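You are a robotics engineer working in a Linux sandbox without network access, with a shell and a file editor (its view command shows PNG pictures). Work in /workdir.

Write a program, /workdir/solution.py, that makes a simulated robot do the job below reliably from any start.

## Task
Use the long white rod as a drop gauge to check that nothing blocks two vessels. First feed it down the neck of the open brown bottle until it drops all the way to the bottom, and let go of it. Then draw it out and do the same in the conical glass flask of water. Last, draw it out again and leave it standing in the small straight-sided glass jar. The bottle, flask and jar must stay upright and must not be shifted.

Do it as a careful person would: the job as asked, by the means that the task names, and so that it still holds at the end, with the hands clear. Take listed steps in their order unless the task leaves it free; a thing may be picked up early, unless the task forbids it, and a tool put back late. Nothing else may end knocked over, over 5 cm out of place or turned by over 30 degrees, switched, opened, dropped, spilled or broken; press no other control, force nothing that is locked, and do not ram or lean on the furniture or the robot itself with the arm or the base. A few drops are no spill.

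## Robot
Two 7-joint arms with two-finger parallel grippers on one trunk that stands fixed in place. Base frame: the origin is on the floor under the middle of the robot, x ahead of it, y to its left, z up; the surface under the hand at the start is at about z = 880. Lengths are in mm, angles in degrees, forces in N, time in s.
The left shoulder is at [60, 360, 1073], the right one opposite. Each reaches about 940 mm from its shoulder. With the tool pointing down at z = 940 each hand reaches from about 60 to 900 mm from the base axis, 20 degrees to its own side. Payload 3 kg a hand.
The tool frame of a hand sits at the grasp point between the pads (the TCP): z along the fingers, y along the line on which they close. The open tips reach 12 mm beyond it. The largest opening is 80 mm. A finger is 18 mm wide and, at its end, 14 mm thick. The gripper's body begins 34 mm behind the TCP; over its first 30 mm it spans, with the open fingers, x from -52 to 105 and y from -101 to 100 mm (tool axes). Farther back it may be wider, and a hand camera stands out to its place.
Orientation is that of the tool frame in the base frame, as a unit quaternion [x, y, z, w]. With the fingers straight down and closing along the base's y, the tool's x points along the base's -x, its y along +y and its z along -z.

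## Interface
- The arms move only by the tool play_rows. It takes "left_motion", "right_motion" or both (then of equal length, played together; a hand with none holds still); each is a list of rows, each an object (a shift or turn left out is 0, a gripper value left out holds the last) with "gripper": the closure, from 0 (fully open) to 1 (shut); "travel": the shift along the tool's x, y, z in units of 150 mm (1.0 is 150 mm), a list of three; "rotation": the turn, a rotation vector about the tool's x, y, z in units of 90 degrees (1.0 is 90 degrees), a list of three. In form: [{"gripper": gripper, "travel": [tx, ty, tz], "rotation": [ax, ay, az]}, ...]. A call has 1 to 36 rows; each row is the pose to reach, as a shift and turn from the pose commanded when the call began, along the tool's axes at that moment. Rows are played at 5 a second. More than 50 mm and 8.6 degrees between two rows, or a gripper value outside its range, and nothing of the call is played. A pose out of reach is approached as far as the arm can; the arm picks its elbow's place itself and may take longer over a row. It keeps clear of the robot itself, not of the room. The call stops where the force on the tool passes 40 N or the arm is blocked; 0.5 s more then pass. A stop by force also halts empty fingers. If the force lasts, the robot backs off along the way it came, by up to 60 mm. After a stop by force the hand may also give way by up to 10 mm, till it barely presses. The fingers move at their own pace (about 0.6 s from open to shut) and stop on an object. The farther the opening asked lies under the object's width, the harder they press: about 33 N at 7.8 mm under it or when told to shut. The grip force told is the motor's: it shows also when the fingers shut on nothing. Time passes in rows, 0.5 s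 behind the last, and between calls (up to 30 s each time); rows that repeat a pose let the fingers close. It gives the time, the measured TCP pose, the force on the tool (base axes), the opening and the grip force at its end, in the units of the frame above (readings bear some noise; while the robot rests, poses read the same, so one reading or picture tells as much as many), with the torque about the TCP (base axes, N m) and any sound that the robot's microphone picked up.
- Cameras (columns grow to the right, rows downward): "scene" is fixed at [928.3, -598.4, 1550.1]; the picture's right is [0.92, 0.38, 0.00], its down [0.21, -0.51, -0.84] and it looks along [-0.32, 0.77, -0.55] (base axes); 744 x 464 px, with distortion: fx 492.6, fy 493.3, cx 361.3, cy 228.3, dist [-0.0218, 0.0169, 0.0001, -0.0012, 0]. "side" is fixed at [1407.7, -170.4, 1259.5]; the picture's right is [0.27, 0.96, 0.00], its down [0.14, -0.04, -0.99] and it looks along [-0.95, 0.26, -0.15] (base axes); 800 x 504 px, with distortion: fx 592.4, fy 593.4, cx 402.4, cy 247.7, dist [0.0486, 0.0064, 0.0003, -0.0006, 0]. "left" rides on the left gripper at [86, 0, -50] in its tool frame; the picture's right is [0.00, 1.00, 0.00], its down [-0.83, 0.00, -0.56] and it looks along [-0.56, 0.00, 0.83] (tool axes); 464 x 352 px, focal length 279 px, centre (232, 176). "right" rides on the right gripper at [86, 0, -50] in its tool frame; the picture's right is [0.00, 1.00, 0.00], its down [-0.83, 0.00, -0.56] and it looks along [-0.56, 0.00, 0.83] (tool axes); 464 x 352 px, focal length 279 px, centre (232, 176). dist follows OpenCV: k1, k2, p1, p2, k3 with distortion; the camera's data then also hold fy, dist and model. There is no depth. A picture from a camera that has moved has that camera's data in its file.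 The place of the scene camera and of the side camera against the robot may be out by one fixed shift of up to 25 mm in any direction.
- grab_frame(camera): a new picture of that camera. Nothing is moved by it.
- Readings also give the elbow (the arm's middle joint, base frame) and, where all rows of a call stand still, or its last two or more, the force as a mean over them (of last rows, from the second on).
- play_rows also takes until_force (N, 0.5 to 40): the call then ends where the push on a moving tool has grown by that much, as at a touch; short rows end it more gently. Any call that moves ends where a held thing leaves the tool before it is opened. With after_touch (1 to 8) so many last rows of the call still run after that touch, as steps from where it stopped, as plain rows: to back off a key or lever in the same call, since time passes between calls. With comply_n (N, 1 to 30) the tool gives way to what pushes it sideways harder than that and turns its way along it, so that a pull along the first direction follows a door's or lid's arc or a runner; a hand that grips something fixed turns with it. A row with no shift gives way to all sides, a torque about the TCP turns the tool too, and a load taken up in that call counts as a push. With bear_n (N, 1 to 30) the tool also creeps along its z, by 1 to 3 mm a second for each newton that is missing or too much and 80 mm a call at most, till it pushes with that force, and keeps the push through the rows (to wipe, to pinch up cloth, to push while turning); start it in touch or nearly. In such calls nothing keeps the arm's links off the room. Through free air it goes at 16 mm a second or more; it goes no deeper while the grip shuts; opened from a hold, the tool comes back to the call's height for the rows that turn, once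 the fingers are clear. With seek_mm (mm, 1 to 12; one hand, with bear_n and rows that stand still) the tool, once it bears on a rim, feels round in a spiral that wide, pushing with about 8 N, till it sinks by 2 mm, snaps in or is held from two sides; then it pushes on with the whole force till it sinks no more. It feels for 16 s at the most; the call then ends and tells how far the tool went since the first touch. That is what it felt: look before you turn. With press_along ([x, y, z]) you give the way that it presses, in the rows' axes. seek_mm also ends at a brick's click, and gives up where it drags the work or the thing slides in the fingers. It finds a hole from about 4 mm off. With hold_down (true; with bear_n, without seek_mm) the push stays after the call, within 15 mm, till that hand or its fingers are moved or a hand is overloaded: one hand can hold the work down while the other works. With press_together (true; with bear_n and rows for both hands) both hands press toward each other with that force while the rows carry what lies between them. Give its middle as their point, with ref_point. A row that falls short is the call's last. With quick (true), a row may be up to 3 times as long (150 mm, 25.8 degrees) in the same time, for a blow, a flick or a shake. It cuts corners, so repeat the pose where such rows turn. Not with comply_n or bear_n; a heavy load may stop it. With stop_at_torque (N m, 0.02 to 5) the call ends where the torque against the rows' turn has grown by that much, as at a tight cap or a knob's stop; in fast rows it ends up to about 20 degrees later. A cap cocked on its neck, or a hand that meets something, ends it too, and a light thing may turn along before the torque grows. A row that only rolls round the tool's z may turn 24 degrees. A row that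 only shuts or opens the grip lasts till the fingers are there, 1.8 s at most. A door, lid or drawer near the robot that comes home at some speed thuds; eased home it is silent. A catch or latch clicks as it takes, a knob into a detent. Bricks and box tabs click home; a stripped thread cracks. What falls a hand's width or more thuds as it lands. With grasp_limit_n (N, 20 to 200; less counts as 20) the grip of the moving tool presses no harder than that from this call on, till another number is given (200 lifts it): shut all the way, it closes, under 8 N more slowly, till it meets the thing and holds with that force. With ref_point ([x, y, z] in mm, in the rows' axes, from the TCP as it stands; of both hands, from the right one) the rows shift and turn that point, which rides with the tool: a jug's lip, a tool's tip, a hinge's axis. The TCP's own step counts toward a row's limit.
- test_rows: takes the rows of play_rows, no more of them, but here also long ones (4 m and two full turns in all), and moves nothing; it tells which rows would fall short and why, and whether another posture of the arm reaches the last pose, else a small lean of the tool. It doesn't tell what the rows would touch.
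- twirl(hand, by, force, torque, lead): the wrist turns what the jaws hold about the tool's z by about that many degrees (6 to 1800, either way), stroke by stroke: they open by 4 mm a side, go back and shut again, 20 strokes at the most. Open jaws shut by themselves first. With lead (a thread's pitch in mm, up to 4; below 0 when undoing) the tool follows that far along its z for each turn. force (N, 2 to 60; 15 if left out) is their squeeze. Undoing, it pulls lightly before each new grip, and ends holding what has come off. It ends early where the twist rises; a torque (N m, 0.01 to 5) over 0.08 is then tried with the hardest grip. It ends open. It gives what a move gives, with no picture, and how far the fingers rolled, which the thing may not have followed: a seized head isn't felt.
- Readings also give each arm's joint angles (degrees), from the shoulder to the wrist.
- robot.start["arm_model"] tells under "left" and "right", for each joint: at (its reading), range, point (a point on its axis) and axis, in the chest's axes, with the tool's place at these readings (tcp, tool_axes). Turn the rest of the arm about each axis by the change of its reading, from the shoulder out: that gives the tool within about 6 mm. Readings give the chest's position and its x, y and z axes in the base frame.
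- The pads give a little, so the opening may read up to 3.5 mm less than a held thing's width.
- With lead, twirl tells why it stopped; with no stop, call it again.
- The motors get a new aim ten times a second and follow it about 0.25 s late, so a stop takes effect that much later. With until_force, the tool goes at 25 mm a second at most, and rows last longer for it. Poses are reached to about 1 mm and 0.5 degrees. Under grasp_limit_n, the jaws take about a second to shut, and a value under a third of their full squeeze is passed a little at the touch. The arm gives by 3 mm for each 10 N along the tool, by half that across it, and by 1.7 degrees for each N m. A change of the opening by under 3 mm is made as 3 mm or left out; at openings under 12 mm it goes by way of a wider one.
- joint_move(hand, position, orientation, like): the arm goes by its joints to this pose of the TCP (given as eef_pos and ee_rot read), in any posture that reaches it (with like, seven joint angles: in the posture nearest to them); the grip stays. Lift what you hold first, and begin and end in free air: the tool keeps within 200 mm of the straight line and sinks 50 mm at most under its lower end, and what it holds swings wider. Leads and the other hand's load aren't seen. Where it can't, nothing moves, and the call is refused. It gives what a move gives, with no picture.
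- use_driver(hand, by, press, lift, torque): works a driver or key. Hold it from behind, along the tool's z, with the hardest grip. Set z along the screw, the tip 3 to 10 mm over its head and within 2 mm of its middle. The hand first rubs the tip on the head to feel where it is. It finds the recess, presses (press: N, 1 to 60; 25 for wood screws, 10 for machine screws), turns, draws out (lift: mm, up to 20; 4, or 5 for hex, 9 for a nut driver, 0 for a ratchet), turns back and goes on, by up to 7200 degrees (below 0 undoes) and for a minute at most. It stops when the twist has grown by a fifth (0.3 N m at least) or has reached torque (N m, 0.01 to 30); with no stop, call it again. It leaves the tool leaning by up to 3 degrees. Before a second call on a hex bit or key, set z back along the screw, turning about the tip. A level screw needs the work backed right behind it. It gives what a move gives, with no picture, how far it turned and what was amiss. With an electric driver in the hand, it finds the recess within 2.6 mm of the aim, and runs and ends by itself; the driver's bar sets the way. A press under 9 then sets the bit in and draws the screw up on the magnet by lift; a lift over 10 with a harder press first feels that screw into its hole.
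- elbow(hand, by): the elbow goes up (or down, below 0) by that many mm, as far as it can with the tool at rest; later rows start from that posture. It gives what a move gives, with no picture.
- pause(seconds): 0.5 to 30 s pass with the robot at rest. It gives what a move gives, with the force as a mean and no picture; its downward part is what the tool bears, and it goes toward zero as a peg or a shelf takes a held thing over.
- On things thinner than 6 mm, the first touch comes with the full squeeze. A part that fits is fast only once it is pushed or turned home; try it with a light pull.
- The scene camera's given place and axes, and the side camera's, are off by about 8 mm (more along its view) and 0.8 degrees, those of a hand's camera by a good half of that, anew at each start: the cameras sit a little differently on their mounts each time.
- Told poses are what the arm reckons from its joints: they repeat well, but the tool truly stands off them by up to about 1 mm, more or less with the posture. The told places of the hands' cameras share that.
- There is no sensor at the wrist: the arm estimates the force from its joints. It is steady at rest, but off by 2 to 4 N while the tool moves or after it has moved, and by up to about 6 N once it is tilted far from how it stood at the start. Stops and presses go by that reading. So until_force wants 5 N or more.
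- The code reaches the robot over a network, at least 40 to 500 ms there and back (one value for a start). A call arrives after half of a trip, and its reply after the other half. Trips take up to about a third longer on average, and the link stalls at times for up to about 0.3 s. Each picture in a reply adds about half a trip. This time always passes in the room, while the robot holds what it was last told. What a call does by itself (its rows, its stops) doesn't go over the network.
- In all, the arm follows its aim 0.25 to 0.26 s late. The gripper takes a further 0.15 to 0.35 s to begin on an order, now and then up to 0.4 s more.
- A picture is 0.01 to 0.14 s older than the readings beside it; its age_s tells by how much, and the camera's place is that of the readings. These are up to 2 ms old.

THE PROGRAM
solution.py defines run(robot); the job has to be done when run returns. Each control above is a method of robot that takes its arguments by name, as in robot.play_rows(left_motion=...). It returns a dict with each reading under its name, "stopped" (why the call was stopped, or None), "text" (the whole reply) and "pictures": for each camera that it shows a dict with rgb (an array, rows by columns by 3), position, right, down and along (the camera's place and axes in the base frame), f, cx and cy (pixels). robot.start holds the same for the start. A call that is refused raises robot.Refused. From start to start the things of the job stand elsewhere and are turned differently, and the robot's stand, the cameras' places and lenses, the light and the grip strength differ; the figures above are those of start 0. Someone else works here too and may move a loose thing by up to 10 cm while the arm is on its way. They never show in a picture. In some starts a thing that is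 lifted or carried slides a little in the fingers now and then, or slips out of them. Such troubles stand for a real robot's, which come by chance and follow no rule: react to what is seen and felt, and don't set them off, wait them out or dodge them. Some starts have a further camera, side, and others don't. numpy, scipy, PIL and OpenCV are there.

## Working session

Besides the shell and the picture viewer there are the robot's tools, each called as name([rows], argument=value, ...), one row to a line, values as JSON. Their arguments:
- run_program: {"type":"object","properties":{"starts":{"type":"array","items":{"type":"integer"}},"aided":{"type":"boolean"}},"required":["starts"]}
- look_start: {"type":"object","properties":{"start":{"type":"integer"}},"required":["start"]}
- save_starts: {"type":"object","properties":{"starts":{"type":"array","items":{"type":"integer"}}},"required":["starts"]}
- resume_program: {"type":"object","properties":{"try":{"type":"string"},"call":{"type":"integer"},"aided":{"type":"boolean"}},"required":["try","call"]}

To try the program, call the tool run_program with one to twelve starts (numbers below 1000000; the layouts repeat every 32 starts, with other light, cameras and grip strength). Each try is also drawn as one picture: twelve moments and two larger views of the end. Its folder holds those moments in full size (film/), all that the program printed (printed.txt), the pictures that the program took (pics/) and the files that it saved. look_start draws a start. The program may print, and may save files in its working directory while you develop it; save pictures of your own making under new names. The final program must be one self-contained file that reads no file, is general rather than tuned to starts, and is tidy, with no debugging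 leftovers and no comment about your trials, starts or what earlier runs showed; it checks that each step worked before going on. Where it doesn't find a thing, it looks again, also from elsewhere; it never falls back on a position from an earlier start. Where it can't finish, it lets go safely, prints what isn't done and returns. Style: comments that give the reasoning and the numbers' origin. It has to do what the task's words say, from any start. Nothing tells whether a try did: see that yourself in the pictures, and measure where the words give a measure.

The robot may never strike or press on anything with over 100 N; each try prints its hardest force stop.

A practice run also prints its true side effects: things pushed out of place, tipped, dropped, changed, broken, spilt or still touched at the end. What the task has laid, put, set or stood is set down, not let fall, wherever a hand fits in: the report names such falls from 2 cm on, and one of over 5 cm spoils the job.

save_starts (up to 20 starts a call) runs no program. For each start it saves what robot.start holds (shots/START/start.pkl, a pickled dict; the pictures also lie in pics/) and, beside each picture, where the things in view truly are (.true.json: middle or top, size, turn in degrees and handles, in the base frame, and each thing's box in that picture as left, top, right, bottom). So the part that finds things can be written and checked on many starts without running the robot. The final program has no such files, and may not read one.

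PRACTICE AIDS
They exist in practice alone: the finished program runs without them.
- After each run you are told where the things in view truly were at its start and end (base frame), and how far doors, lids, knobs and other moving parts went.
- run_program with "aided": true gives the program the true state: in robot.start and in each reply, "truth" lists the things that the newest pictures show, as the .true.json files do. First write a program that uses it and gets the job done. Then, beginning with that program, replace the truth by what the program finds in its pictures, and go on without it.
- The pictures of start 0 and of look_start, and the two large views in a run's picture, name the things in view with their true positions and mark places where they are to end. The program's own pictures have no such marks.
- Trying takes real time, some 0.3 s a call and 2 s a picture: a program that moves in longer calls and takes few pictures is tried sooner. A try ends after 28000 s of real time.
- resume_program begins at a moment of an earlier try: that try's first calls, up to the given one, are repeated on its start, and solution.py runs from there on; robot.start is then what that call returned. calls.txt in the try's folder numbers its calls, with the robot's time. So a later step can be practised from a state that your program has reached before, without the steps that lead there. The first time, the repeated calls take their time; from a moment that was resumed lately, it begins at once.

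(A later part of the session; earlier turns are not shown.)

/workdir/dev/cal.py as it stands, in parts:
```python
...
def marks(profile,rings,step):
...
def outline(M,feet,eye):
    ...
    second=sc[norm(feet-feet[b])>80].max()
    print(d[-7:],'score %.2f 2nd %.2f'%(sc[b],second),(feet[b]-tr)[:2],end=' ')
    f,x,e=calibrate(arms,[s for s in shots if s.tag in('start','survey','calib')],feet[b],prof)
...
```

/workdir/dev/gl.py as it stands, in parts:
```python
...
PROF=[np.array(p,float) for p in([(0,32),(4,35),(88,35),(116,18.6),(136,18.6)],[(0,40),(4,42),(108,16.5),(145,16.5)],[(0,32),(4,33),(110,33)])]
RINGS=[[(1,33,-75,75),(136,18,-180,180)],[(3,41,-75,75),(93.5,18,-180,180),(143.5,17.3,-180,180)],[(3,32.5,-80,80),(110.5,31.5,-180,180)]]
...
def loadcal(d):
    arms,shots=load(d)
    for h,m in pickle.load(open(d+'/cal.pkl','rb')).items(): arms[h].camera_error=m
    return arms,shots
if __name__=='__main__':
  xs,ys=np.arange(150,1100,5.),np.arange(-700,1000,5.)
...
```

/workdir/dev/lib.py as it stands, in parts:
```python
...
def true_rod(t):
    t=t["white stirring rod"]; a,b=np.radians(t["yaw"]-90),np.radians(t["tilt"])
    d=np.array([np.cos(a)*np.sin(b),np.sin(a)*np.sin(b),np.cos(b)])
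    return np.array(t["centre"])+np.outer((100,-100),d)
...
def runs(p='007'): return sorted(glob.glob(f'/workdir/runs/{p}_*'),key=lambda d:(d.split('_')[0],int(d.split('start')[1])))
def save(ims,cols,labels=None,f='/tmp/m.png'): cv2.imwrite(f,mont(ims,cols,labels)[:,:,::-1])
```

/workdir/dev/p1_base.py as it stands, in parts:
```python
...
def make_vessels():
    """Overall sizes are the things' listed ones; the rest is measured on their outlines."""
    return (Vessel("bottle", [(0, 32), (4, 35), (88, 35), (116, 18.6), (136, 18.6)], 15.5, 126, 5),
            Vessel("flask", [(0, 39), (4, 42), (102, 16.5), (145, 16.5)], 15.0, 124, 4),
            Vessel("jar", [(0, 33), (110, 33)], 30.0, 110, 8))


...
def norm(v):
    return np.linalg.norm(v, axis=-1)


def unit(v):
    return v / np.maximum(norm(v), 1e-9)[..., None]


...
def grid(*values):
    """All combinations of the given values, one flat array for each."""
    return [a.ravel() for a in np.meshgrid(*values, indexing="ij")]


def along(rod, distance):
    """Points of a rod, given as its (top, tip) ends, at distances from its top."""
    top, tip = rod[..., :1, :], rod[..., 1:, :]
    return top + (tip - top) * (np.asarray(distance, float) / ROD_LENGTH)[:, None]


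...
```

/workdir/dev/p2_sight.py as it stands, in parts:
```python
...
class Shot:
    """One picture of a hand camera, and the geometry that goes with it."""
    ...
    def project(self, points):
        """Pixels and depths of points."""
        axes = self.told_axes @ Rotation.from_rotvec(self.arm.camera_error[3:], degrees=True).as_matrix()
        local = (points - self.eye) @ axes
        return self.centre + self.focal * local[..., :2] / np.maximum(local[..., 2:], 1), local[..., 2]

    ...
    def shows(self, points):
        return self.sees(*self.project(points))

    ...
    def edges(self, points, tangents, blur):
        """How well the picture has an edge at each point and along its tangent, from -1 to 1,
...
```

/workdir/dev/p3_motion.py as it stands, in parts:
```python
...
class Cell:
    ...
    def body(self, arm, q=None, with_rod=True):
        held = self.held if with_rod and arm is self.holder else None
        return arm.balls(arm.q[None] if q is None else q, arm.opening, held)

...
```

View /tmp/m.png

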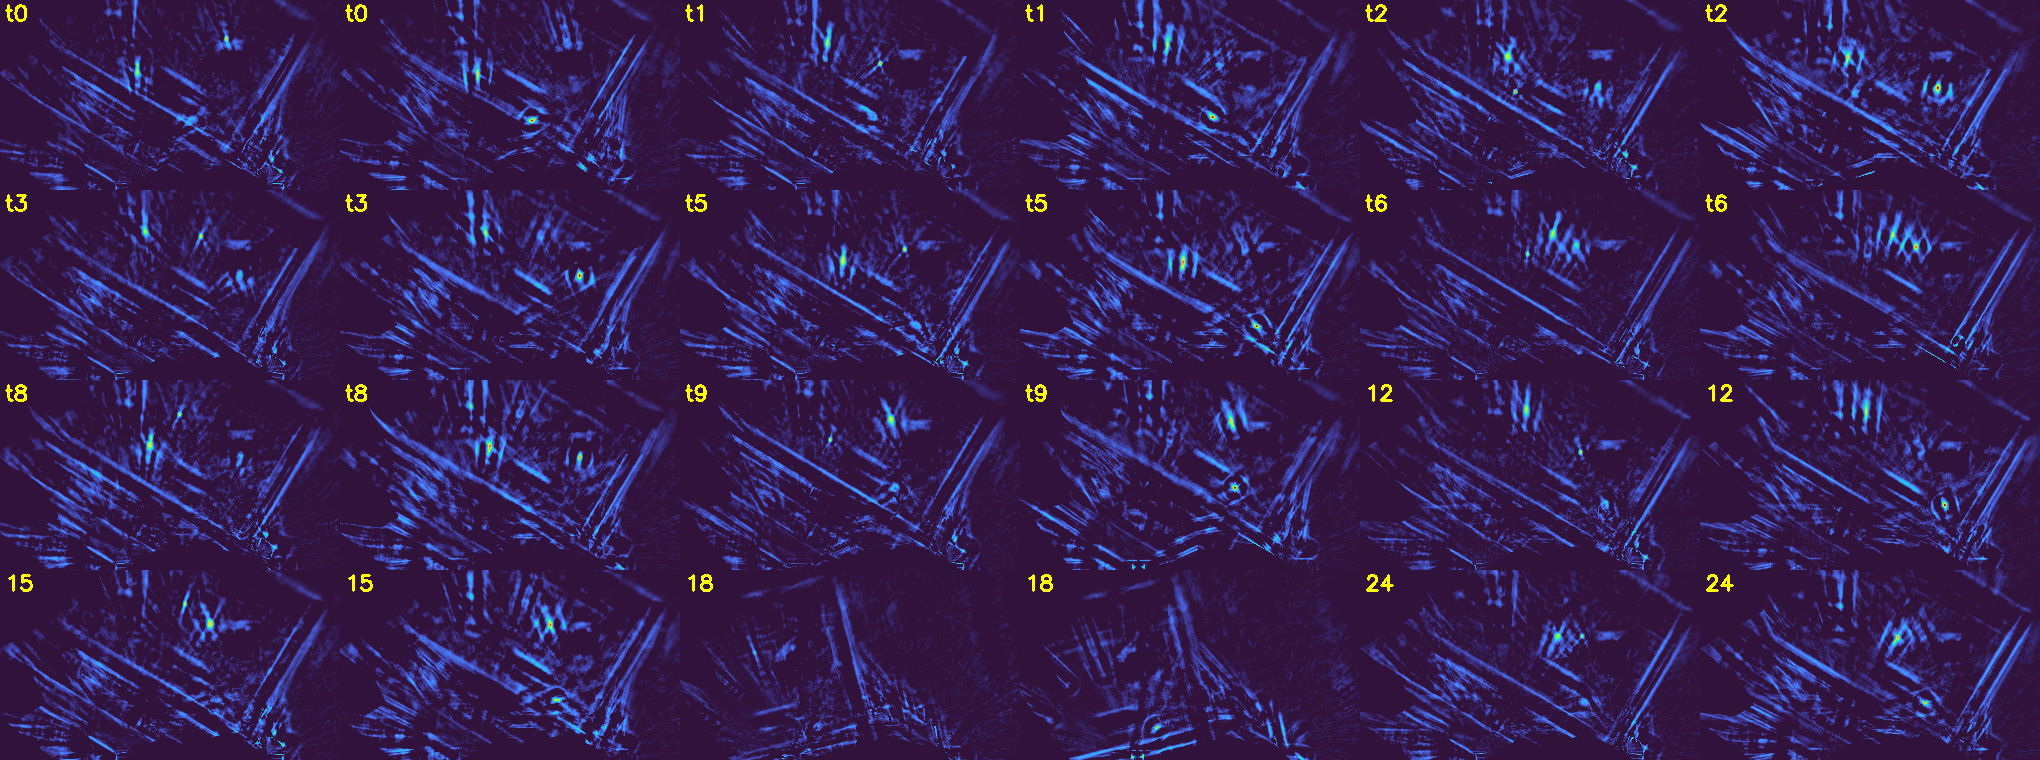

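```bash
cd /workdir/dev && export OMP_NUM_THREADS=1 OPENBLAS_NUM_THREADS=1; cat > gl2.py <<'E'
from gl import *
from scipy.ndimage import maximum_filter
def parts(M):
    key=np.where(M[:,3]!=0,M[:,3],10+M[:,0]); u=np.unique(key); A=(key[:,None]==u).astype(float); return A/A.sum(0)
def pscore(shots,M,feet,blur,c=1.0):
    A=parts(M); tot=np.zeros((len(feet),A.shape[1])); cnt=tot.copy()
    for s in shots:
        k=np.flatnonzero(s.shows(feet+70*Z))
        if not len(k): continue
        e,seen=s.edges(*outline(M,feet[k],s.eye),blur)
        w=np.minimum(1,500/norm(feet[k]-s.eye))[:,None]**2
        tot[k]+=w*(e@A); cnt[k]+=w*(seen@A)
    return tot/(cnt+c)
if __name__=='__main__':
  xs,ys=np.arange(150,1100,5.),np.arange(-700,1000,5.)
  gx,gy=S.grid(xs,ys); feet=np.c_[gx,gy,gx*0+880]
  dx,dy=S.grid(np.arange(-5,5.1,1.),np.arange(-5,5.1,1.)); loc=np.c_[dx,dy,0*dx]
  V=dict(mean=lambda p:p.mean(1),half=lambda p:(p.mean(1)+p.min(1))/2,mn=lambda p:p.min(1))
  for d in runs():
    arms,shots=loadcal(d)
    sv=[s for s in shots if s.tag in('start','survey')]; tr=shots[0].feet
    for vi in(1,2):
        print(d[-7:],vi,end=' ')
        p=pscore(sv,marks(PROF[vi],RINGS[vi],14),feet,1.5); sc=V['half'](p); sc[norm(feet-tr[0])<60]=0
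        A=sc.reshape(len(xs),-1); pk=np.flatnonzero((A==maximum_filter(A,7)).ravel()); pk=pk[np.argsort(-sc[pk])[:20]]
        good=norm(feet[pk]-tr[vi])<15; bad=norm(feet[pk]-tr[vi])>30
        print('rank',good.argmax(),'%.2f/%.2f'%(sc[pk][good].max(initial=0),sc[pk][bad].max()),end=' ')
        M=marks(PROF[vi],RINGS[vi],6); F=(feet[pk,None]+loc).reshape(-1,3); p=pscore(sv,M,F,.7)
        for n,fn in V.items():
            v=fn(p).reshape(len(pk),-1); b=v.argmax(); print('|',n,'%.2f/%.2f'%(v.max(1)[good].max(initial=0),v.max(1)[bad].max()),(F[b]-tr[vi])[:2],end=' ')
        print()
E
python3 gl2.py
```

```text
_start0 1 rank 0 0.26/0.09 | mean 0.34/0.18 [-1.  0.] | half 0.31/0.11 [0. 2.] | mn 0.29/0.09 [2. 3.] 
_start0 2 rank 0 0.36/0.10 | mean 0.57/0.20 [ 1. -1.] | half 0.46/0.12 [1. 0.] | mn 0.35/0.08 [1. 1.] 
_start1 1 rank 0 0.27/0.08 | mean 0.37/0.17 [0. 0.] | half 0.35/0.10 [1. 1.] | mn 0.34/0.08 [0. 2.] 
_start1 2 rank 0 0.39/0.10 | mean 0.57/0.20 [1. 0.] | half 0.48/0.11 [2. 1.] | mn 0.41/0.09 [2. 1.] 
_start2 1 rank 0 0.30/0.12 | mean 0.41/0.17 [-2.  0.] | half 0.37/0.12 [-2. -1.] | mn 0.33/0.08 [-2. -1.] 
_start2 2 rank 0 0.34/0.13 | mean 0.57/0.21 [ 1. -1.] | half 0.44/0.12 [ 1. -1.] | mn 0.31/0.09 [ 2. -1.] 
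_start3 1 rank 0 0.21/0.08 | mean 0.33/0.14 [-3. -1.] | half 0.27/0.10 [-3. -1.] | mn 0.22/0.07 [ 0. -4.] 
_start3 2 rank 0 0.35/0.09 | mean 0.58/0.17 [ 1. -1.] | half 0.44/0.11 [ 1. -1.] | mn 0.30/0.07 [ 1. -1.] 
_start5 1 rank 0 0.25/0.08 | mean 0.34/0.18 [-2.  0.] | half 0.32/0.11 [-3.  0.] | mn 0.31/0.09 [-3.  0.] 
_start5 2 rank 0 0.39/0.13 | mean 0.55/0.23 [-1.  0.] | half 0.48/0.15 [-1.  1.] | mn 0.42/0.10 [-1.  1.] 
_start6 1 rank 0 0.21/0.08 | mean 0.32/0.17 [-1.  0.] | half 0.30/0.09 [-2. -1.] | mn 0.29/0.06 [-2. -1.] 
_start6 2 rank 0 0.25/0.10 | mean 0.51/0.21 [1. 0.] | half 0.37/0.14 [2. 0.] | mn 0.24/0.09 [2. 0.] 
_start8 1 rank 0 0.20/0.08 | mean 0.31/0.17 [-3.  0.] | half 0.26/0.09 [1. 2.] | mn 0.23/0.07 [1. 2.] 
_start8 2 rank 0 0.28/0.12 | mean 0.49/0.22 [1. 0.] | half 0.37/0.13 [2. 0.] | mn 0.27/0.09 [2. 0.] 
_start9 1 rank 0 0.20/0.10 | mean 0.30/0.17 [-1.  1.] | half 0.28/0.10 [-1.  1.] | mn 0.25/0.07 [-1.  1.] 
_start9 2 rank 0 0.35/0.11 | mean 0.62/0.22 [0. 1.] | half 0.50/0.14 [0. 1.] | mn 0.39/0.10 [0. 2.] 
start12 1 rank 0 0.25/0.11 | mean 0.36/0.16 [ 1. -1.] | half 0.33/0.11 [0. 0.] | mn 0.32/0.08 [0. 0.] 
start12 2 rank 0 0.40/0.09 | mean 0.59/0.18 [ 1. -1.] | half 0.53/0.10 [1. 0.] | mn 0.48/0.07 [2. 0.] 
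start15 1 rank 0 0.18/0.10 | mean 0.32/0.17 [-3.  0.] | half 0.26/0.11 [-3.  0.] | mn 0.21/0.08 [-3.  1.] 
start15 2 rank 0 0.25/0.11 | mean 0.38/0.19 [ 0. -4.] | half 0.34/0.14 [ 0. -3.] | mn 0.30/0.09 [ 0. -3.] 
start18 1 rank 0 0.11/0.05 | mean 0.17/0.15 [-4.  1.] | half 0.16/0.07 [-4.  1.] | mn 0.14/0.05 [-3.  0.] 
start18 2 rank 0 0.25/0.11 | mean 0.44/0.25 [1. 1.] | half 0.34/0.13 [2. 0.] | mn 0.27/0.08 [ 0. -1.] 
start24 1 rank 0 0.18/0.09 | mean 0.26/0.15 [-2.  0.] | half 0.25/0.09 [-4. -1.] | mn 0.24/0.07 [-4.  0.] 
start24 2 rank 0 0.24/0.07 | mean 0.49/0.16 [-2. -1.] | half 0.38/0.09 [-2. -1.] | mn 0.29/0.06 [-3.  0.] 
```

```bash
cd /workdir/dev && export OMP_NUM_THREADS=1 OPENBLAS_NUM_THREADS=1; python3 - <<'E'
from gl2 import *
allshots=[]
for d in runs():
    if 'start12' in d: continue
    arms,shots=loadcal(d); allshots+=shots
for vi in (1,2):
  for z0,r0,a0,a1 in RINGS[vi]:
   for lo,hi in((170,420),(420,700)):
    zz,rr=S.grid(z0+np.arange(-4,4.1,.5),r0+np.arange(-3,3.1,.5)); acc=np.zeros(len(zz)); cnt=0
    ang=np.radians(np.linspace(a0,a1,13)[:-1]+(a1-a0)/24)
    M=np.array([(z,r,0,0,a) for z,r in zip(zz,rr) for a in ang])
    for s in allshots:
        f=s.feet[vi]; dist=norm(s.eye-f-70*Z)
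        if dist>hi or dist<lo or not s.shows(f+70*Z) or (s.eye[2]-950)/dist<.45: continue
        e,seen=s.edges(*outline(M,f,s.eye),.7); acc+=e.reshape(len(zz),-1).mean(1); cnt+=seen.mean()
    w=np.maximum(0,acc-.9*acc.max())
    print(vi,(z0,r0),lo,'->',(w@zz/w.sum()).round(1),(w@rr/w.sum()).round(1),round(acc.max()/cnt,2),int(cnt))
E
```

```text
1 (3, 41) 170 -> 3.1 41.4 0.46 60
1 (3, 41) 420 -> 2.3 42.2 0.44 72
1 (93.5, 18) 170 -> 93.6 19.1 0.3 73
1 (93.5, 18) 420 -> 90.9 18.9 0.44 67
1 (143.5, 17.3) 170 -> 144.2 18.1 0.48 70
1 (143.5, 17.3) 420 -> 144.0 19.6 0.47 58
2 (3, 32.5) 170 -> 4.3 32.4 0.67 58
2 (3, 32.5) 420 -> 3.9 32.2 0.76 50
2 (110.5, 31.5) 170 -> 111.5 31.8 0.29 59
2 (110.5, 31.5) 420 -> 112.1 32.0 0.39 47
```

```bash
cd /workdir/dev && export OMP_NUM_THREADS=1 OPENBLAS_NUM_THREADS=1; sed -i 's/^RINGS=.*/RINGS=[[(1,33,-75,75),(136,18.3,-180,180)],[(3,41.5,-75,75),(93,19,-180,180),(144,18.3,-180,180)],[(4,32.4,-80,80),(111,32,-180,180)]]/' gl.py; python3 - <<'E'
from gl2 import *
dx,dy=S.grid(np.arange(-12,12.1,.5),np.arange(-12,12.1,.5)); loc=np.c_[dx,dy,0*dx]
dx,dy=S.grid(np.arange(-120,120.1,3),np.arange(-120,120.1,3)); wide=np.c_[dx,dy,0*dx]
from collections import defaultdict
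R=defaultdict(list)
for d in runs():
    if 'start12' in d: continue
    arms,shots=loadcal(d)
    for s in shots:
        for vi in range(3):
            f=s.feet[vi]; uv,dep=s.project(f+100*Z)
            if s.tag in('start','survey','recover','own','confirm_lying','confirm_held','confirm_standing') or dep<100 or abs(uv[0]-232)>25 or not 60<uv[1]<230: continue
            M=marks(PROF[vi],RINGS[vi],5); p=pscore([s],M,f+loc,.7,.2); sc=p.mean(1); w=np.maximum(0,sc-.93*sc.max()); e=(w@loc/w.sum())
            u=unit((f-s.eye)*(1,1,0)); b=sc.argmax()
            pw=pscore([s],marks(PROF[vi],RINGS[vi],10),f+wide,1.3,.2); sw=(pw.mean(1)+pw.min(1))/2
            for k in range(3):
                if k!=vi: sw[norm(f+wide-s.feet[k])<60]=0
            R[vi,s.tag].append((e@u,np.cross(u,e)[2],sc.max(),p[b].min(),sw[norm(wide)<10].max(),sw[norm(wide)>20].max(),np.degrees(np.arcsin((s.eye[2]-950)/norm(s.eye-f-70*Z)))))
np.set_printoptions(precision=2,suppress=True,linewidth=160)
print('along lateral mean minpart wide_true wide_false elev')
for k,v in sorted(R.items()):
    v=np.array(v); print(k,len(v),'\n  mean',v.mean(0),'\n  min ',v.min(0),'\n  max ',v.max(0),'worst margin',(v[:,4]-v[:,5]).min().round(2))
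E
```

```text
along lateral mean minpart wide_true wide_false elev
(0, 'calib') 66 
  mean [ 0.63 -0.17  0.66  0.52  0.51  0.16 49.83] 
  min  [-2.09 -2.66  0.47  0.18  0.26  0.08 29.76] 
  max  [ 5.9   1.94  0.75  0.68  0.62  0.25 75.54] worst margin 0.11
(0, 'check_held') 14 
  mean [ 2.97 -0.01  0.58  0.25  0.35  0.19 26.58] 
  min  [ 0.94 -2.26  0.41  0.    0.2   0.13 18.51] 
  max  [ 5.42  3.01  0.68  0.44  0.45  0.28 40.47] worst margin 0.04
(0, 'standing') 22 
  mean [ 1.48 -0.19  0.64  0.37  0.44  0.15 34.93] 
  min  [-0.8  -1.13  0.46  0.1   0.28  0.09 23.71] 
  max  [ 2.92  1.39  0.73  0.54  0.55  0.21 38.51] worst margin 0.13
(1, 'calib') 3 
  mean [-0.77  0.48  0.38  0.25  0.25  0.08 39.  ] 
  min  [-1.49 -0.79  0.36  0.24  0.24  0.06 38.26] 
  max  [-0.32  1.61  0.39  0.26  0.26  0.13 40.45] worst margin 0.11
(1, 'check_held') 18 
  mean [-0.05  0.21  0.28  0.11  0.17  0.09 23.72] 
  min  [-3.92 -2.09  0.12 -0.09  0.01  0.05 12.07] 
  max  [ 3.52  4.09  0.46  0.29  0.34  0.15 34.  ] worst margin -0.05
(1, 'flask') 11 
  mean [-0.22  0.04  0.44  0.32  0.31  0.1  42.54] 
  min  [-2.37 -0.76  0.33  0.1   0.2   0.09 29.72] 
  max  [ 6.27  1.57  0.52  0.49  0.4   0.14 46.01] worst margin 0.09
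(1, 'standing') 22 
  mean [ 1.16 -0.18  0.41  0.19  0.27  0.1  34.4 ] 
  min  [-1.78 -1.48  0.26  0.09  0.15  0.06 23.91] 
  max  [ 5.21  1.14  0.51  0.35  0.38  0.19 38.95] worst margin 0.04
(2, 'check_held') 14 
  mean [ 0.48 -0.14  0.47  0.19  0.26  0.15 30.32] 
  min  [-0.92 -1.04  0.35  0.05  0.12  0.11 24.04] 
  max  [ 2.05  2.35  0.62  0.3   0.41  0.25 52.16] worst margin -0.05
(2, 'jar') 11 
  mean [ 0.29 -0.01  0.54  0.25  0.33  0.16 42.87] 
  min  [-0.94 -0.89  0.38  0.11  0.25  0.12 42.15] 
  max  [ 1.26  1.43  0.63  0.41  0.41  0.21 43.79] worst margin 0.09
(2, 'standing') 14 
  mean [ 0.21 -0.44  0.49  0.18  0.26  0.16 35.34] 
  min  [-1.19 -1.37  0.35  0.06  0.16  0.1  34.03] 
  max  [ 2.27  0.38  0.61  0.28  0.34  0.23 38.95] worst margin 0.03
```

```bash
cd /workdir/dev && export OMP_NUM_THREADS=1 OPENBLAS_NUM_THREADS=1; cat > rod.py <<'E'
from gl2 import *
X,Y=S.X,S.Y; along=S.along; grid=S.grid
def bar(shots,rods,distances,blur):
    P=along(rods,distances); axis=unit(rods[...,1:,:]-rods[...,:1,:]); tot=0; cnt=0
    for s in shots:
        side=4*unit(np.cross(axis,P-s.eye))
        (a,sa),(b,sb)=(s.edges(P+k*side,axis,blur) for k in(-1,1)); seen=sa&sb
        tot=tot+seen*((a+b)/2+np.minimum(a,b))/2; cnt=cnt+seen
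    return tot,cnt
def line_score(shots,rods,span,blur,step=5):
    ds=np.arange(span[0]+2,span[1],step); t,c=bar(shots,rods,ds,blur)
    return t.sum(-1)/(c.sum(-1)+20/step)
def peak(cands,sc,frac=.93):
    b=sc.argmax(); w=np.maximum(0,sc-frac*abs(sc[b]))+1e-9*(np.arange(len(sc))==b)
    d=np.abs(cands-cands[b]).reshape(len(sc),-1).max(1); w=w*(d<6)
    return np.tensordot(w,cands,1)/w.sum()
def fixlen(r):
    ax=unit(r[...,1,:]-r[...,0,:]); return np.stack([r[...,0,:],r[...,0,:]+200*ax],-2)
def sweep(shots,rod,direction,span,reach,step,blur):
    a,b=grid(*[np.arange(-r,r+.01,step) for r in np.broadcast_to(reach,2)])
    slope=(b-a)/(span[1]-span[0]); off=np.stack([a-slope*span[0],a+slope*(200-span[0])],1)
    c=fixlen(rod+off[...,None]*direction); sc=line_score(shots,c,span,blur)
    return fixlen(peak(c,sc)),sc.max()
def slide(shots,rod,span,lo,hi):
    ds=np.arange(-80,281.); t,c=bar(shots,rod,ds,.7)
    ins=(ds>span[0]+10)&(ds<span[1]-10)&(c>0)
    if not ins.any(): return rod
    thr=.5*np.median(t[ins]/c[ins]); g=t-thr*c
    if span[1]<200: g=g*(ds<span[1])
    sh=np.arange(lo,hi+1.); W=(ds>=sh[:,None])&(ds<=sh[:,None]+200)
    v=W@g-.02*np.abs(sh)
    return rod+sh[v.argmax()]*unit(rod[1]-rod[0])
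def find_lying(shots,cx=(150,1100),cy=(-700,1000)):
    xs,ys=np.arange(*cx,3.),np.arange(*cy,3.); gx,gy=grid(xs,ys); P=np.c_[gx,gy,gx*0+884]
    F=np.zeros((len(P),2)); cnt=np.zeros(len(P))
    for s in shots:
        k=np.flatnonzero(s.shows(P))
        if not len(k): continue
        w=np.minimum(1,500/norm(P[k]-s.eye))**2
        for j,t in enumerate((X,X+Y)): F[k,j]+=w*s.edges(P[k],t,1.0)[0]
        cnt[k]+=w
    F=(F/(cnt+.7)[:,None]).reshape(len(xs),len(ys),2).astype(np.float32)
    u,v=np.meshgrid(np.arange(-132,133,3.),np.arange(-132,133,3.),indexing='ij'); out=[]
    angs=np.radians(np.arange(0,180,3.))
    for a in angs:
        l,t=np.abs(u*np.cos(a)+v*np.sin(a)),np.abs(v*np.cos(a)-u*np.sin(a))
        core=np.clip((5.5-t)/3,0,1); body=core*(l<100); ends=core*(l>106)*(l<130); flank=(l<100)*(t>13)*(t<19)
        K=body/body.sum()-.8*ends/ends.sum()-.8*flank/flank.sum()
        R=np.maximum(0,F@np.float32([np.cos(2*a),np.sin(2*a)]))
        out.append(cv2.filter2D(R,-1,K.astype(np.float32)).ravel())
    out=np.array(out); return P,out.max(0),angs[out.argmax(0)],(len(xs),len(ys))
def err(rod,tr):
    if norm(rod[0]-tr[0])>norm(rod[0]-tr[1]): tr=tr[::-1]
    ax=unit(tr[1]-tr[0]); e=rod-tr; al=e@ax; return np.r_[norm(e-al[:,None]*ax),al.mean()]
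if __name__=='__main__':
  ims=[]
  for d in runs():
    arms,shots=loadcal(d); t=time.time()
    for tags in(('start','survey'),('recover',)):
        sv=[s for s in shots if s.tag in tags][:8 if len(tags)>1 else 2]
        if not sv: continue
        tr=true_rod(sv[-1].truth)
        P,sc,an,sh=find_lying(sv); b=sc.argmax(); far=norm(P-tr.mean(0))>110
        rod=P[b]+np.outer((-100,100),(np.cos(an[b]),np.sin(an[b]),0)); e0=err(rod,tr)
        rod,q=sweep(sv,rod,unit(np.cross(Z,rod[1]-rod[0])),(0,200),6,.75,.7); rod=slide(sv,rod,(0,200),-15,15)
        print(d[-7:],tags[0],'%.2f 2nd %.2f'%(sc[b],sc[far].max()),P[far][sc[far].argmax()][:2],e0.round(1),'->',err(rod,tr).round(1),'%.2f'%q,'%.1fs'%(time.time()-t))
        ims.append(cv2.applyColorMap(np.clip(sc.reshape(sh)/.5*255,0,255).astype(np.uint8)[::-1,::-1],cv2.COLORMAP_TURBO)[...,::-1].copy())
  save(ims,4)
E
python3 rod.py
```

```text
_start0 start 0.65 2nd 0.37 [219. 551.] [1.4 1.4 0.4] -> [1.3 0.3 1.4] 0.79 1.1s
_start1 start 0.59 2nd 0.38 [204. 551.] [1.1 1.1 4. ] -> [2.2 1.9 1. ] 0.74 1.0s
_start2 start 0.61 2nd 0.44 [1047.  308.] [3.2 3.2 1.6] -> [ 2.7  3.3 -0.4] 0.79 1.0s
_start3 start 0.59 2nd 0.36 [210. 542.] [ 1.7  1.7 -1. ] -> [ 3.9  0.5 -0. ] 0.73 0.9s
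_start3 recover 0.48 2nd 0.36 [594. 365.] [2.  2.  3.5] -> [0.  1.1 0.5] 0.83 1.6s
_start5 start 0.62 2nd 0.40 [1038.  260.] [4.2 4.2 3.3] -> [5.6 2.4 0.3] 0.77 1.0s
_start5 recover 0.44 2nd 0.35 [597. 317.] [2.1 1.4 0.9] -> [ 1.4  1.1 -0.1] 0.63 1.7s
_start6 start 0.61 2nd 0.37 [1041.  260.] [1.6 1.6 4.8] -> [3.1 0.2 0.8] 0.71 0.8s
_start8 start 0.62 2nd 0.45 [1041.  311.] [3.2 3.2 1.6] -> [3.3 3.2 0.6] 0.81 0.9s
_start9 start 0.59 2nd 0.35 [204. 575.] [2.4 2.4 2.1] -> [4.  0.3 0.1] 0.73 0.8s
_start9 recover 0.55 2nd 0.28 [552. 200.] [0.5 4.  5.7] -> [0.6 2.4 1.7] 0.82 1.4s
start12 start 0.60 2nd 0.34 [675. 527.] [1.  1.  1.7] -> [3.2 1.3 0.7] 0.73 0.9s
start15 start 0.63 2nd 0.42 [1038.  308.] [3.2 3.2 1.6] -> [ 4.3  0.7 -0.4] 0.81 0.9s
start18 start 0.55 2nd 0.30 [261. 191.] [1.9 1.9 0.5] -> [2.5 0.6 0.5] 0.75 0.9s
start24 start 0.58 2nd 0.32 [411.  89.] [3.6 3.6 0.2] -> [ 1.6  2.1 -0.8] 0.74 0.9s
```

```bash
cd /workdir/dev && export OMP_NUM_THREADS=1 OPENBLAS_NUM_THREADS=1; cat > rod2.py <<'E'
from rod import *
import rod as RD
from collections import defaultdict
np.set_printoptions(precision=2,suppress=True,linewidth=170)
CFG=dict(g0=None,pre=.7)
def edge_field(self,blur):
    key=(blur,CFG['g0'],CFG['pre'])
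    if key not in self.fields:
        smooth=cv2.GaussianBlur(self.grey,(0,0),CFG['pre'])
        gx,gy=(cv2.Scharr(smooth,cv2.CV_32F,*d,scale=1/32) for d in((1,0),(0,1)))
        energy=gx**2+gy**2; grain=4*np.median(energy[self.grey<250])+.05
        f=np.dstack([gy**2-gx**2,-2*gx*gy])/(energy+grain)[...,None]
        if CFG['g0']: m=np.sqrt(energy); f=f*(m/(m+CFG['g0']))[...,None]
        self.fields[key]=cv2.GaussianBlur(f,(0,0),blur)
    return self.fields[key]
S.Shot.edge_field=edge_field
def fit_held(shots,pos,rot,held):
    ax=unit(held[1]-held[0]); a0=np.arctan2(ax[0],ax[2]); below=-held[0]@ax
    an,off=grid(a0+np.radians(np.arange(-20,20.1,.6)),np.arange(-9,9.1,1.5))
    d=np.c_[np.sin(an),0*an,np.cos(an)]; n=np.cross(Y,d)
    c=pos+((off[:,None]*n)[:,None]+np.array([-below,200-below])[:,None]*d[:,None])@rot.T
    sc=line_score(shots[:1],c,(0,200),1.0); rod=c[sc.argmax()]
    rod,_=sweep(shots[1:],rod,rot[:,1],(below,200),(1.5,6),.5,.5)
    rod=slide(shots[:1],rod,(0,200),-25,50)
    rod,q=sweep(shots[:1],rod,unit(np.cross(rot[:,1],rod[1]-rod[0])),(0,200),3,.5,.5)
    return slide(shots[:1],rod,(0,200),-6,6),q
def fit_standing(shots,v,foot):
    def disc(r,st):
        x,y=grid(*[np.arange(-(r//st),r//st+1)*st]*2); k=np.hypot(x,y)<=r; return np.c_[x[k],y[k],0*x[k]]
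    rim=foot+v.height*Z+disc(v.bore-2,3); tip=foot+v.floor*Z+disc(v.profile[1,1]-5,6)
    i,k=grid(np.arange(len(rim)),np.arange(len(tip))); c=np.stack([tip[k]+200*unit(rim[i]-tip[k]),tip[k]],1)
    span=(0,200-v.height+v.floor-4)
    sc=line_score(shots,c,span,1.0,7); rod=c[sc.argmax()]
    for _ in range(2):
        for s in shots:
            rod,q=sweep(shots,rod,unit(np.cross(rod[1]-rod[0],rod[0]-s.eye)),span,2.5,.5,.5)
        rod=slide(shots,rod,span,-25,10)
    return rod,min(line_score([s],rod,span,.5) for s in shots)
def evaluate(data,verbose=False):
    R=defaultdict(list); V=S.make_vessels()
    for arms,shots in data:
        for i,s in enumerate(shots):
            tr=true_rod(s.truth); tag=None
            if s.tag=='survey' and shots[i+1].tag!='survey':
                sv=shots[:i+1]; rod=tr+(2,-2,0); rod,q=sweep(sv,rod,unit(np.cross(Z,rod[1]-rod[0])),(0,200),8,.75,.5); rod=slide(sv,rod,(0,200),-15,15); tag='lying'
            if s.tag=='confirm_lying' and norm(tr.mean(0)-s.state['resting'].mean(0))<3:
                rod=tr+(2,-2,0); rod,q=sweep([s],rod,unit(np.cross(Z,rod[1]-rod[0])),(0,200),8,.75,.5); rod=slide([s],rod,(0,200),-15,15); tag='confirm_lying'
            if s.tag=='check_held':
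                p,r,*_=s.state['arms'][s.state['holder']]; rod,q=fit_held([s,shots[i+1]],p,r,s.state['held']); tag='held_feed' if abs(tr[0,2]-tr[1,2])>190 else 'held_pass'
            if s.tag=='standing' and shots[i-1].tag=='standing':
                vi=np.argmin([norm((f-tr.mean(0))[:2]) for f in s.feet]); rod,q=fit_standing([shots[i-1],s],V[vi],s.feet[vi]); tag='standing'
            if tag:
                R[tag].append(np.r_[err(rod,tr),q]); s.fit=rod
                if verbose and (np.abs(R[tag][-1][:3]).max()>5): print(s.run,s.n,tag,R[tag][-1])
    for k,v in R.items():
        v=np.array(v); print('  ',k,len(v),'mean',v.mean(0),'med',np.median(np.abs(v),0),'p90',np.percentile(np.abs(v[:,:3]),90,axis=0),'max',np.abs(v[:,:3]).max(0),'minq %.2f'%v[:,3].min())
if __name__=='__main__':
    data=[loadcal(d) for d in runs()]
    for g0 in(None,4,12):
        CFG['g0']=g0; print(g0); evaluate(data,g0==4)
        for a,shots in data:
            for s in shots: s.fields={}
E
time python3 rod2.py
```

```text
None
   lying 12 mean [2.51 1.57 0.2  0.77] med [2.66 1.09 0.41 0.76] p90 [3.45 3.5  1.21] max [4.17 3.65 1.26] minq 0.74
   confirm_lying 14 mean [0.92 0.81 0.17 0.8 ] med [0.79 0.81 0.73 0.8 ] p90 [1.79 1.1  2.3 ] max [2.04 1.96 4.73] minq 0.77
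   held_pass 15 mean [25.96 26.29 -0.65  0.72] med [12.   16.36  0.73  0.72] p90 [73.1  73.47  3.04] max [101.04  98.93   3.58] minq 0.54
   held_feed 38 mean [10.36  8.44 -7.77  0.6 ] med [9.88 7.83 3.72 0.59] p90 [16.02 14.56 32.11] max [31.74 27.61 58.16] minq 0.42
   standing 34 mean [28.83 33.76  2.48  0.5 ] med [22.93 29.07  2.39  0.52] p90 [62.19 65.74  3.21] max [80.25 86.84  8.44] minq 0.22
4
007_start0 44 held_pass [ 0.36  6.73 -0.97  0.49]
007_start0 57 held_feed [10.06 10.78 -3.36  0.5 ]
007_start0 69 standing [18.73 24.31  1.36  0.43]
007_start0 81 held_pass [12.1  12.04 -2.26  0.68]
007_start0 98 held_feed [ 8.8   8.65 -0.04  0.51]
007_start0 110 standing [20.22 17.65  3.01  0.36]
007_start0 123 held_feed [5.86 3.65 1.16 0.73]
007_start0 136 standing [36.47 39.26  2.47  0.46]
007_start1 44 held_pass [17.76 17.84  0.57  0.7 ]
007_start1 59 held_feed [ 2.31  1.68 -8.12  0.43]
007_start1 83 held_feed [  2.41   1.12 -11.76   0.47]
007_start1 107 held_feed [ 7.02  3.68 -1.29  0.53]
007_start1 119 standing [36.04 35.3   3.09  0.35]
007_start2 56 held_feed [12.85  8.79 -7.74  0.43]
007_start2 68 standing [27.23 33.49  2.66  0.41]
007_start2 80 held_feed [14.87 11.53 -2.46  0.43]
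007_start2 92 standing [23.07 25.96  2.82  0.42]
007_start2 104 held_feed [ 14.3    8.34 -20.39   0.45]
007_start2 116 standing [80.25 81.91 -0.16  0.31]
007_start3 63 held_pass [10.34 16.35  1.1   0.63]
007_start3 77 held_feed [10.87  7.92 -1.43  0.33]
007_start3 89 standing [22.29 19.79  2.52  0.46]
007_start3 101 held_feed [ 14.55   6.11 -30.42   0.51]
007_start3 113 standing [14.83 24.21  2.03  0.23]
007_start3 124 held_feed [8.16 6.48 0.39 0.42]
007_start3 136 standing [54.12 56.41 -0.88  0.34]
007_start5 65 held_pass [38.58 40.63 -2.65  0.47]
007_start5 79 held_feed [ 9.4   5.51 -0.47  0.48]
007_start5 91 standing [17.82 17.73  1.74  0.27]
007_start5 102 held_feed [ 7.86  6.93 -1.42  0.48]
007_start5 114 standing [19.5  19.3   2.82  0.33]
007_start5 143 held_feed [26.23 27.7   2.21  0.63]
007_start5 156 standing [65.54 67.38  2.31  0.23]
007_start6 43 held_pass [29.55 29.74 -2.46  0.75]
007_start6 69 standing [7.85 8.15 2.97 0.4 ]
007_start6 92 standing [7.76 4.04 4.29 0.21]
007_start6 116 standing [ 9.19 10.34  2.98  0.38]
007_start8 57 held_feed [10.81 12.15 -4.07  0.46]
007_start8 69 standing [26.6  33.07  1.9   0.42]
007_start8 82 held_feed [28.7  26.41 -3.98  0.38]
007_start8 95 standing [32.4  32.4   3.11  0.3 ]
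007_start8 107 held_feed [10.77 12.06 -1.96  0.38]
007_start8 119 standing [71.4  83.09  6.52  0.29]
007_start9 74 held_feed [ 7.56  7.67 -1.04  0.6 ]
007_start9 86 standing [19.09 24.39  2.45  0.43]
007_start9 98 held_pass [101.04  98.93   1.14   0.54]
007_start9 112 held_feed [ 5.97  6.69 -5.69  0.36]
007_start9 124 standing [12.16 13.75  4.31  0.2 ]
007_start9 136 held_feed [ 8.81 10.2  -3.43  0.27]
007_start9 148 standing [32.85 34.19  2.33  0.22]
007_start12 44 held_pass [95.88 95.58  0.57  0.35]
007_start12 58 held_feed [ 10.48   8.7  -12.99   0.48]
007_start12 70 standing [21.54 23.27  0.95  0.34]
007_start12 82 held_feed [  4.33   2.17 -36.06   0.46]
007_start12 91 held_feed [  0.47   0.69 -44.73   0.44]
007_start12 100 held_feed [ 12.25   3.73 -52.15   0.42]
007_start12 109 held_feed [ 22.15   6.58 -58.15   0.42]
007_start15 43 held_pass [32.56 27.88 -0.76  0.52]
007_start15 55 held_feed [ 7.57  5.85 -5.89  0.36]
007_start15 67 standing [15.95 32.38  1.1   0.23]
007_start15 78 held_feed [ 17.04  13.69 -12.89   0.4 ]
007_start15 90 standing [21.81 31.16  1.02  0.21]
007_start15 101 held_feed [5.93 8.14 1.39 0.68]
007_start15 114 standing [36.28 42.37  2.24  0.34]
007_start18 46 held_pass [33.63 31.97 -3.44  0.56]
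007_start18 75 held_feed [12.13  8.4  -4.61  0.41]
007_start18 87 standing [26.57 30.32  1.44  0.31]
007_start18 101 held_feed [12.86  7.96 -1.37  0.53]
007_start18 113 standing [25.18 27.77  3.17  0.36]
007_start18 127 held_feed [ 9.97 11.64 -1.8   0.52]
007_start18 139 standing [47.42 58.63  8.53  0.43]
007_start24 35 confirm_lying [ 1.62  1.21 -5.73  0.64]
007_start24 57 held_feed [ 14.26   6.42 -16.58   0.54]
007_start24 69 standing [23.91 22.03  1.69  0.48]
007_start24 81 held_feed [11.57  8.79  0.94  0.42]
007_start24 93 standing [22.73 25.12  2.88  0.37]
007_start24 105 held_feed [14.95 11.21 -1.53  0.45]
007_start24 117 standing [66.54 86.13  8.41  0.12]
   lying 12 mean [1.84 1.49 0.45 0.55] med [1.81 1.1  0.27 0.55] p90 [2.89 3.25 1.27] max [4.18 3.28 2.55] minq 0.52
   confirm_lying 14 mean [ 0.92  0.79 -0.33  0.64] med [0.86 0.81 0.73 0.64] p90 [1.61 1.19 2.61] max [1.68 1.82 5.73] minq 0.48
   held_pass 15 mean [25.95 26.27 -0.71  0.57] med [12.1  16.35  0.76  0.54] p90 [72.96 73.6   2.57] max [101.04  98.93   3.44] minq 0.35
   held_feed 38 mean [10.29  8.1  -9.29  0.46] med [10.01  7.8   2.91  0.45] p90 [15.57 12.09 32.11] max [28.7  27.7  58.15] minq 0.27
   standing 34 mean [28.5  32.06  2.78  0.34] med [22.9  26.87  2.59  0.35] p90 [62.12 64.76  4.31] max [80.25 86.13  8.53] minq 0.12
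12
   lying 12 mean [1.67 1.54 0.37 0.37] med [2.06 1.31 0.5  0.37] p90 [2.79 3.19 1.27] max [3.73 3.28 2.55] minq 0.34
   confirm_lying 14 mean [ 0.88  0.79 -0.9   0.47] med [0.88 0.81 0.73 0.48] p90 [1.48 1.22 4.43] max [1.73 1.73 5.73] minq 0.29
   held_pass 15 mean [25.94 26.33 -0.72  0.42] med [12.24 16.35  0.76  0.38] p90 [72.81 73.66  2.49] max [101.04  98.93   3.25] minq 0.22
   held_feed 38 mean [10.28  8.05 -9.37  0.33] med [9.96 7.78 2.92 0.32] p90 [15.53 11.96 31.81] max [28.57 27.73 59.11] minq 0.17
   standing 34 mean [28.62 32.5   2.64  0.22] med [22.81 27.21  2.47  0.22] p90 [61.96 65.01  3.71] max [80.2  82.62 12.87] minq 0.07
real	0m25.540s
user	0m22.820s
sys	0m2.905s
```

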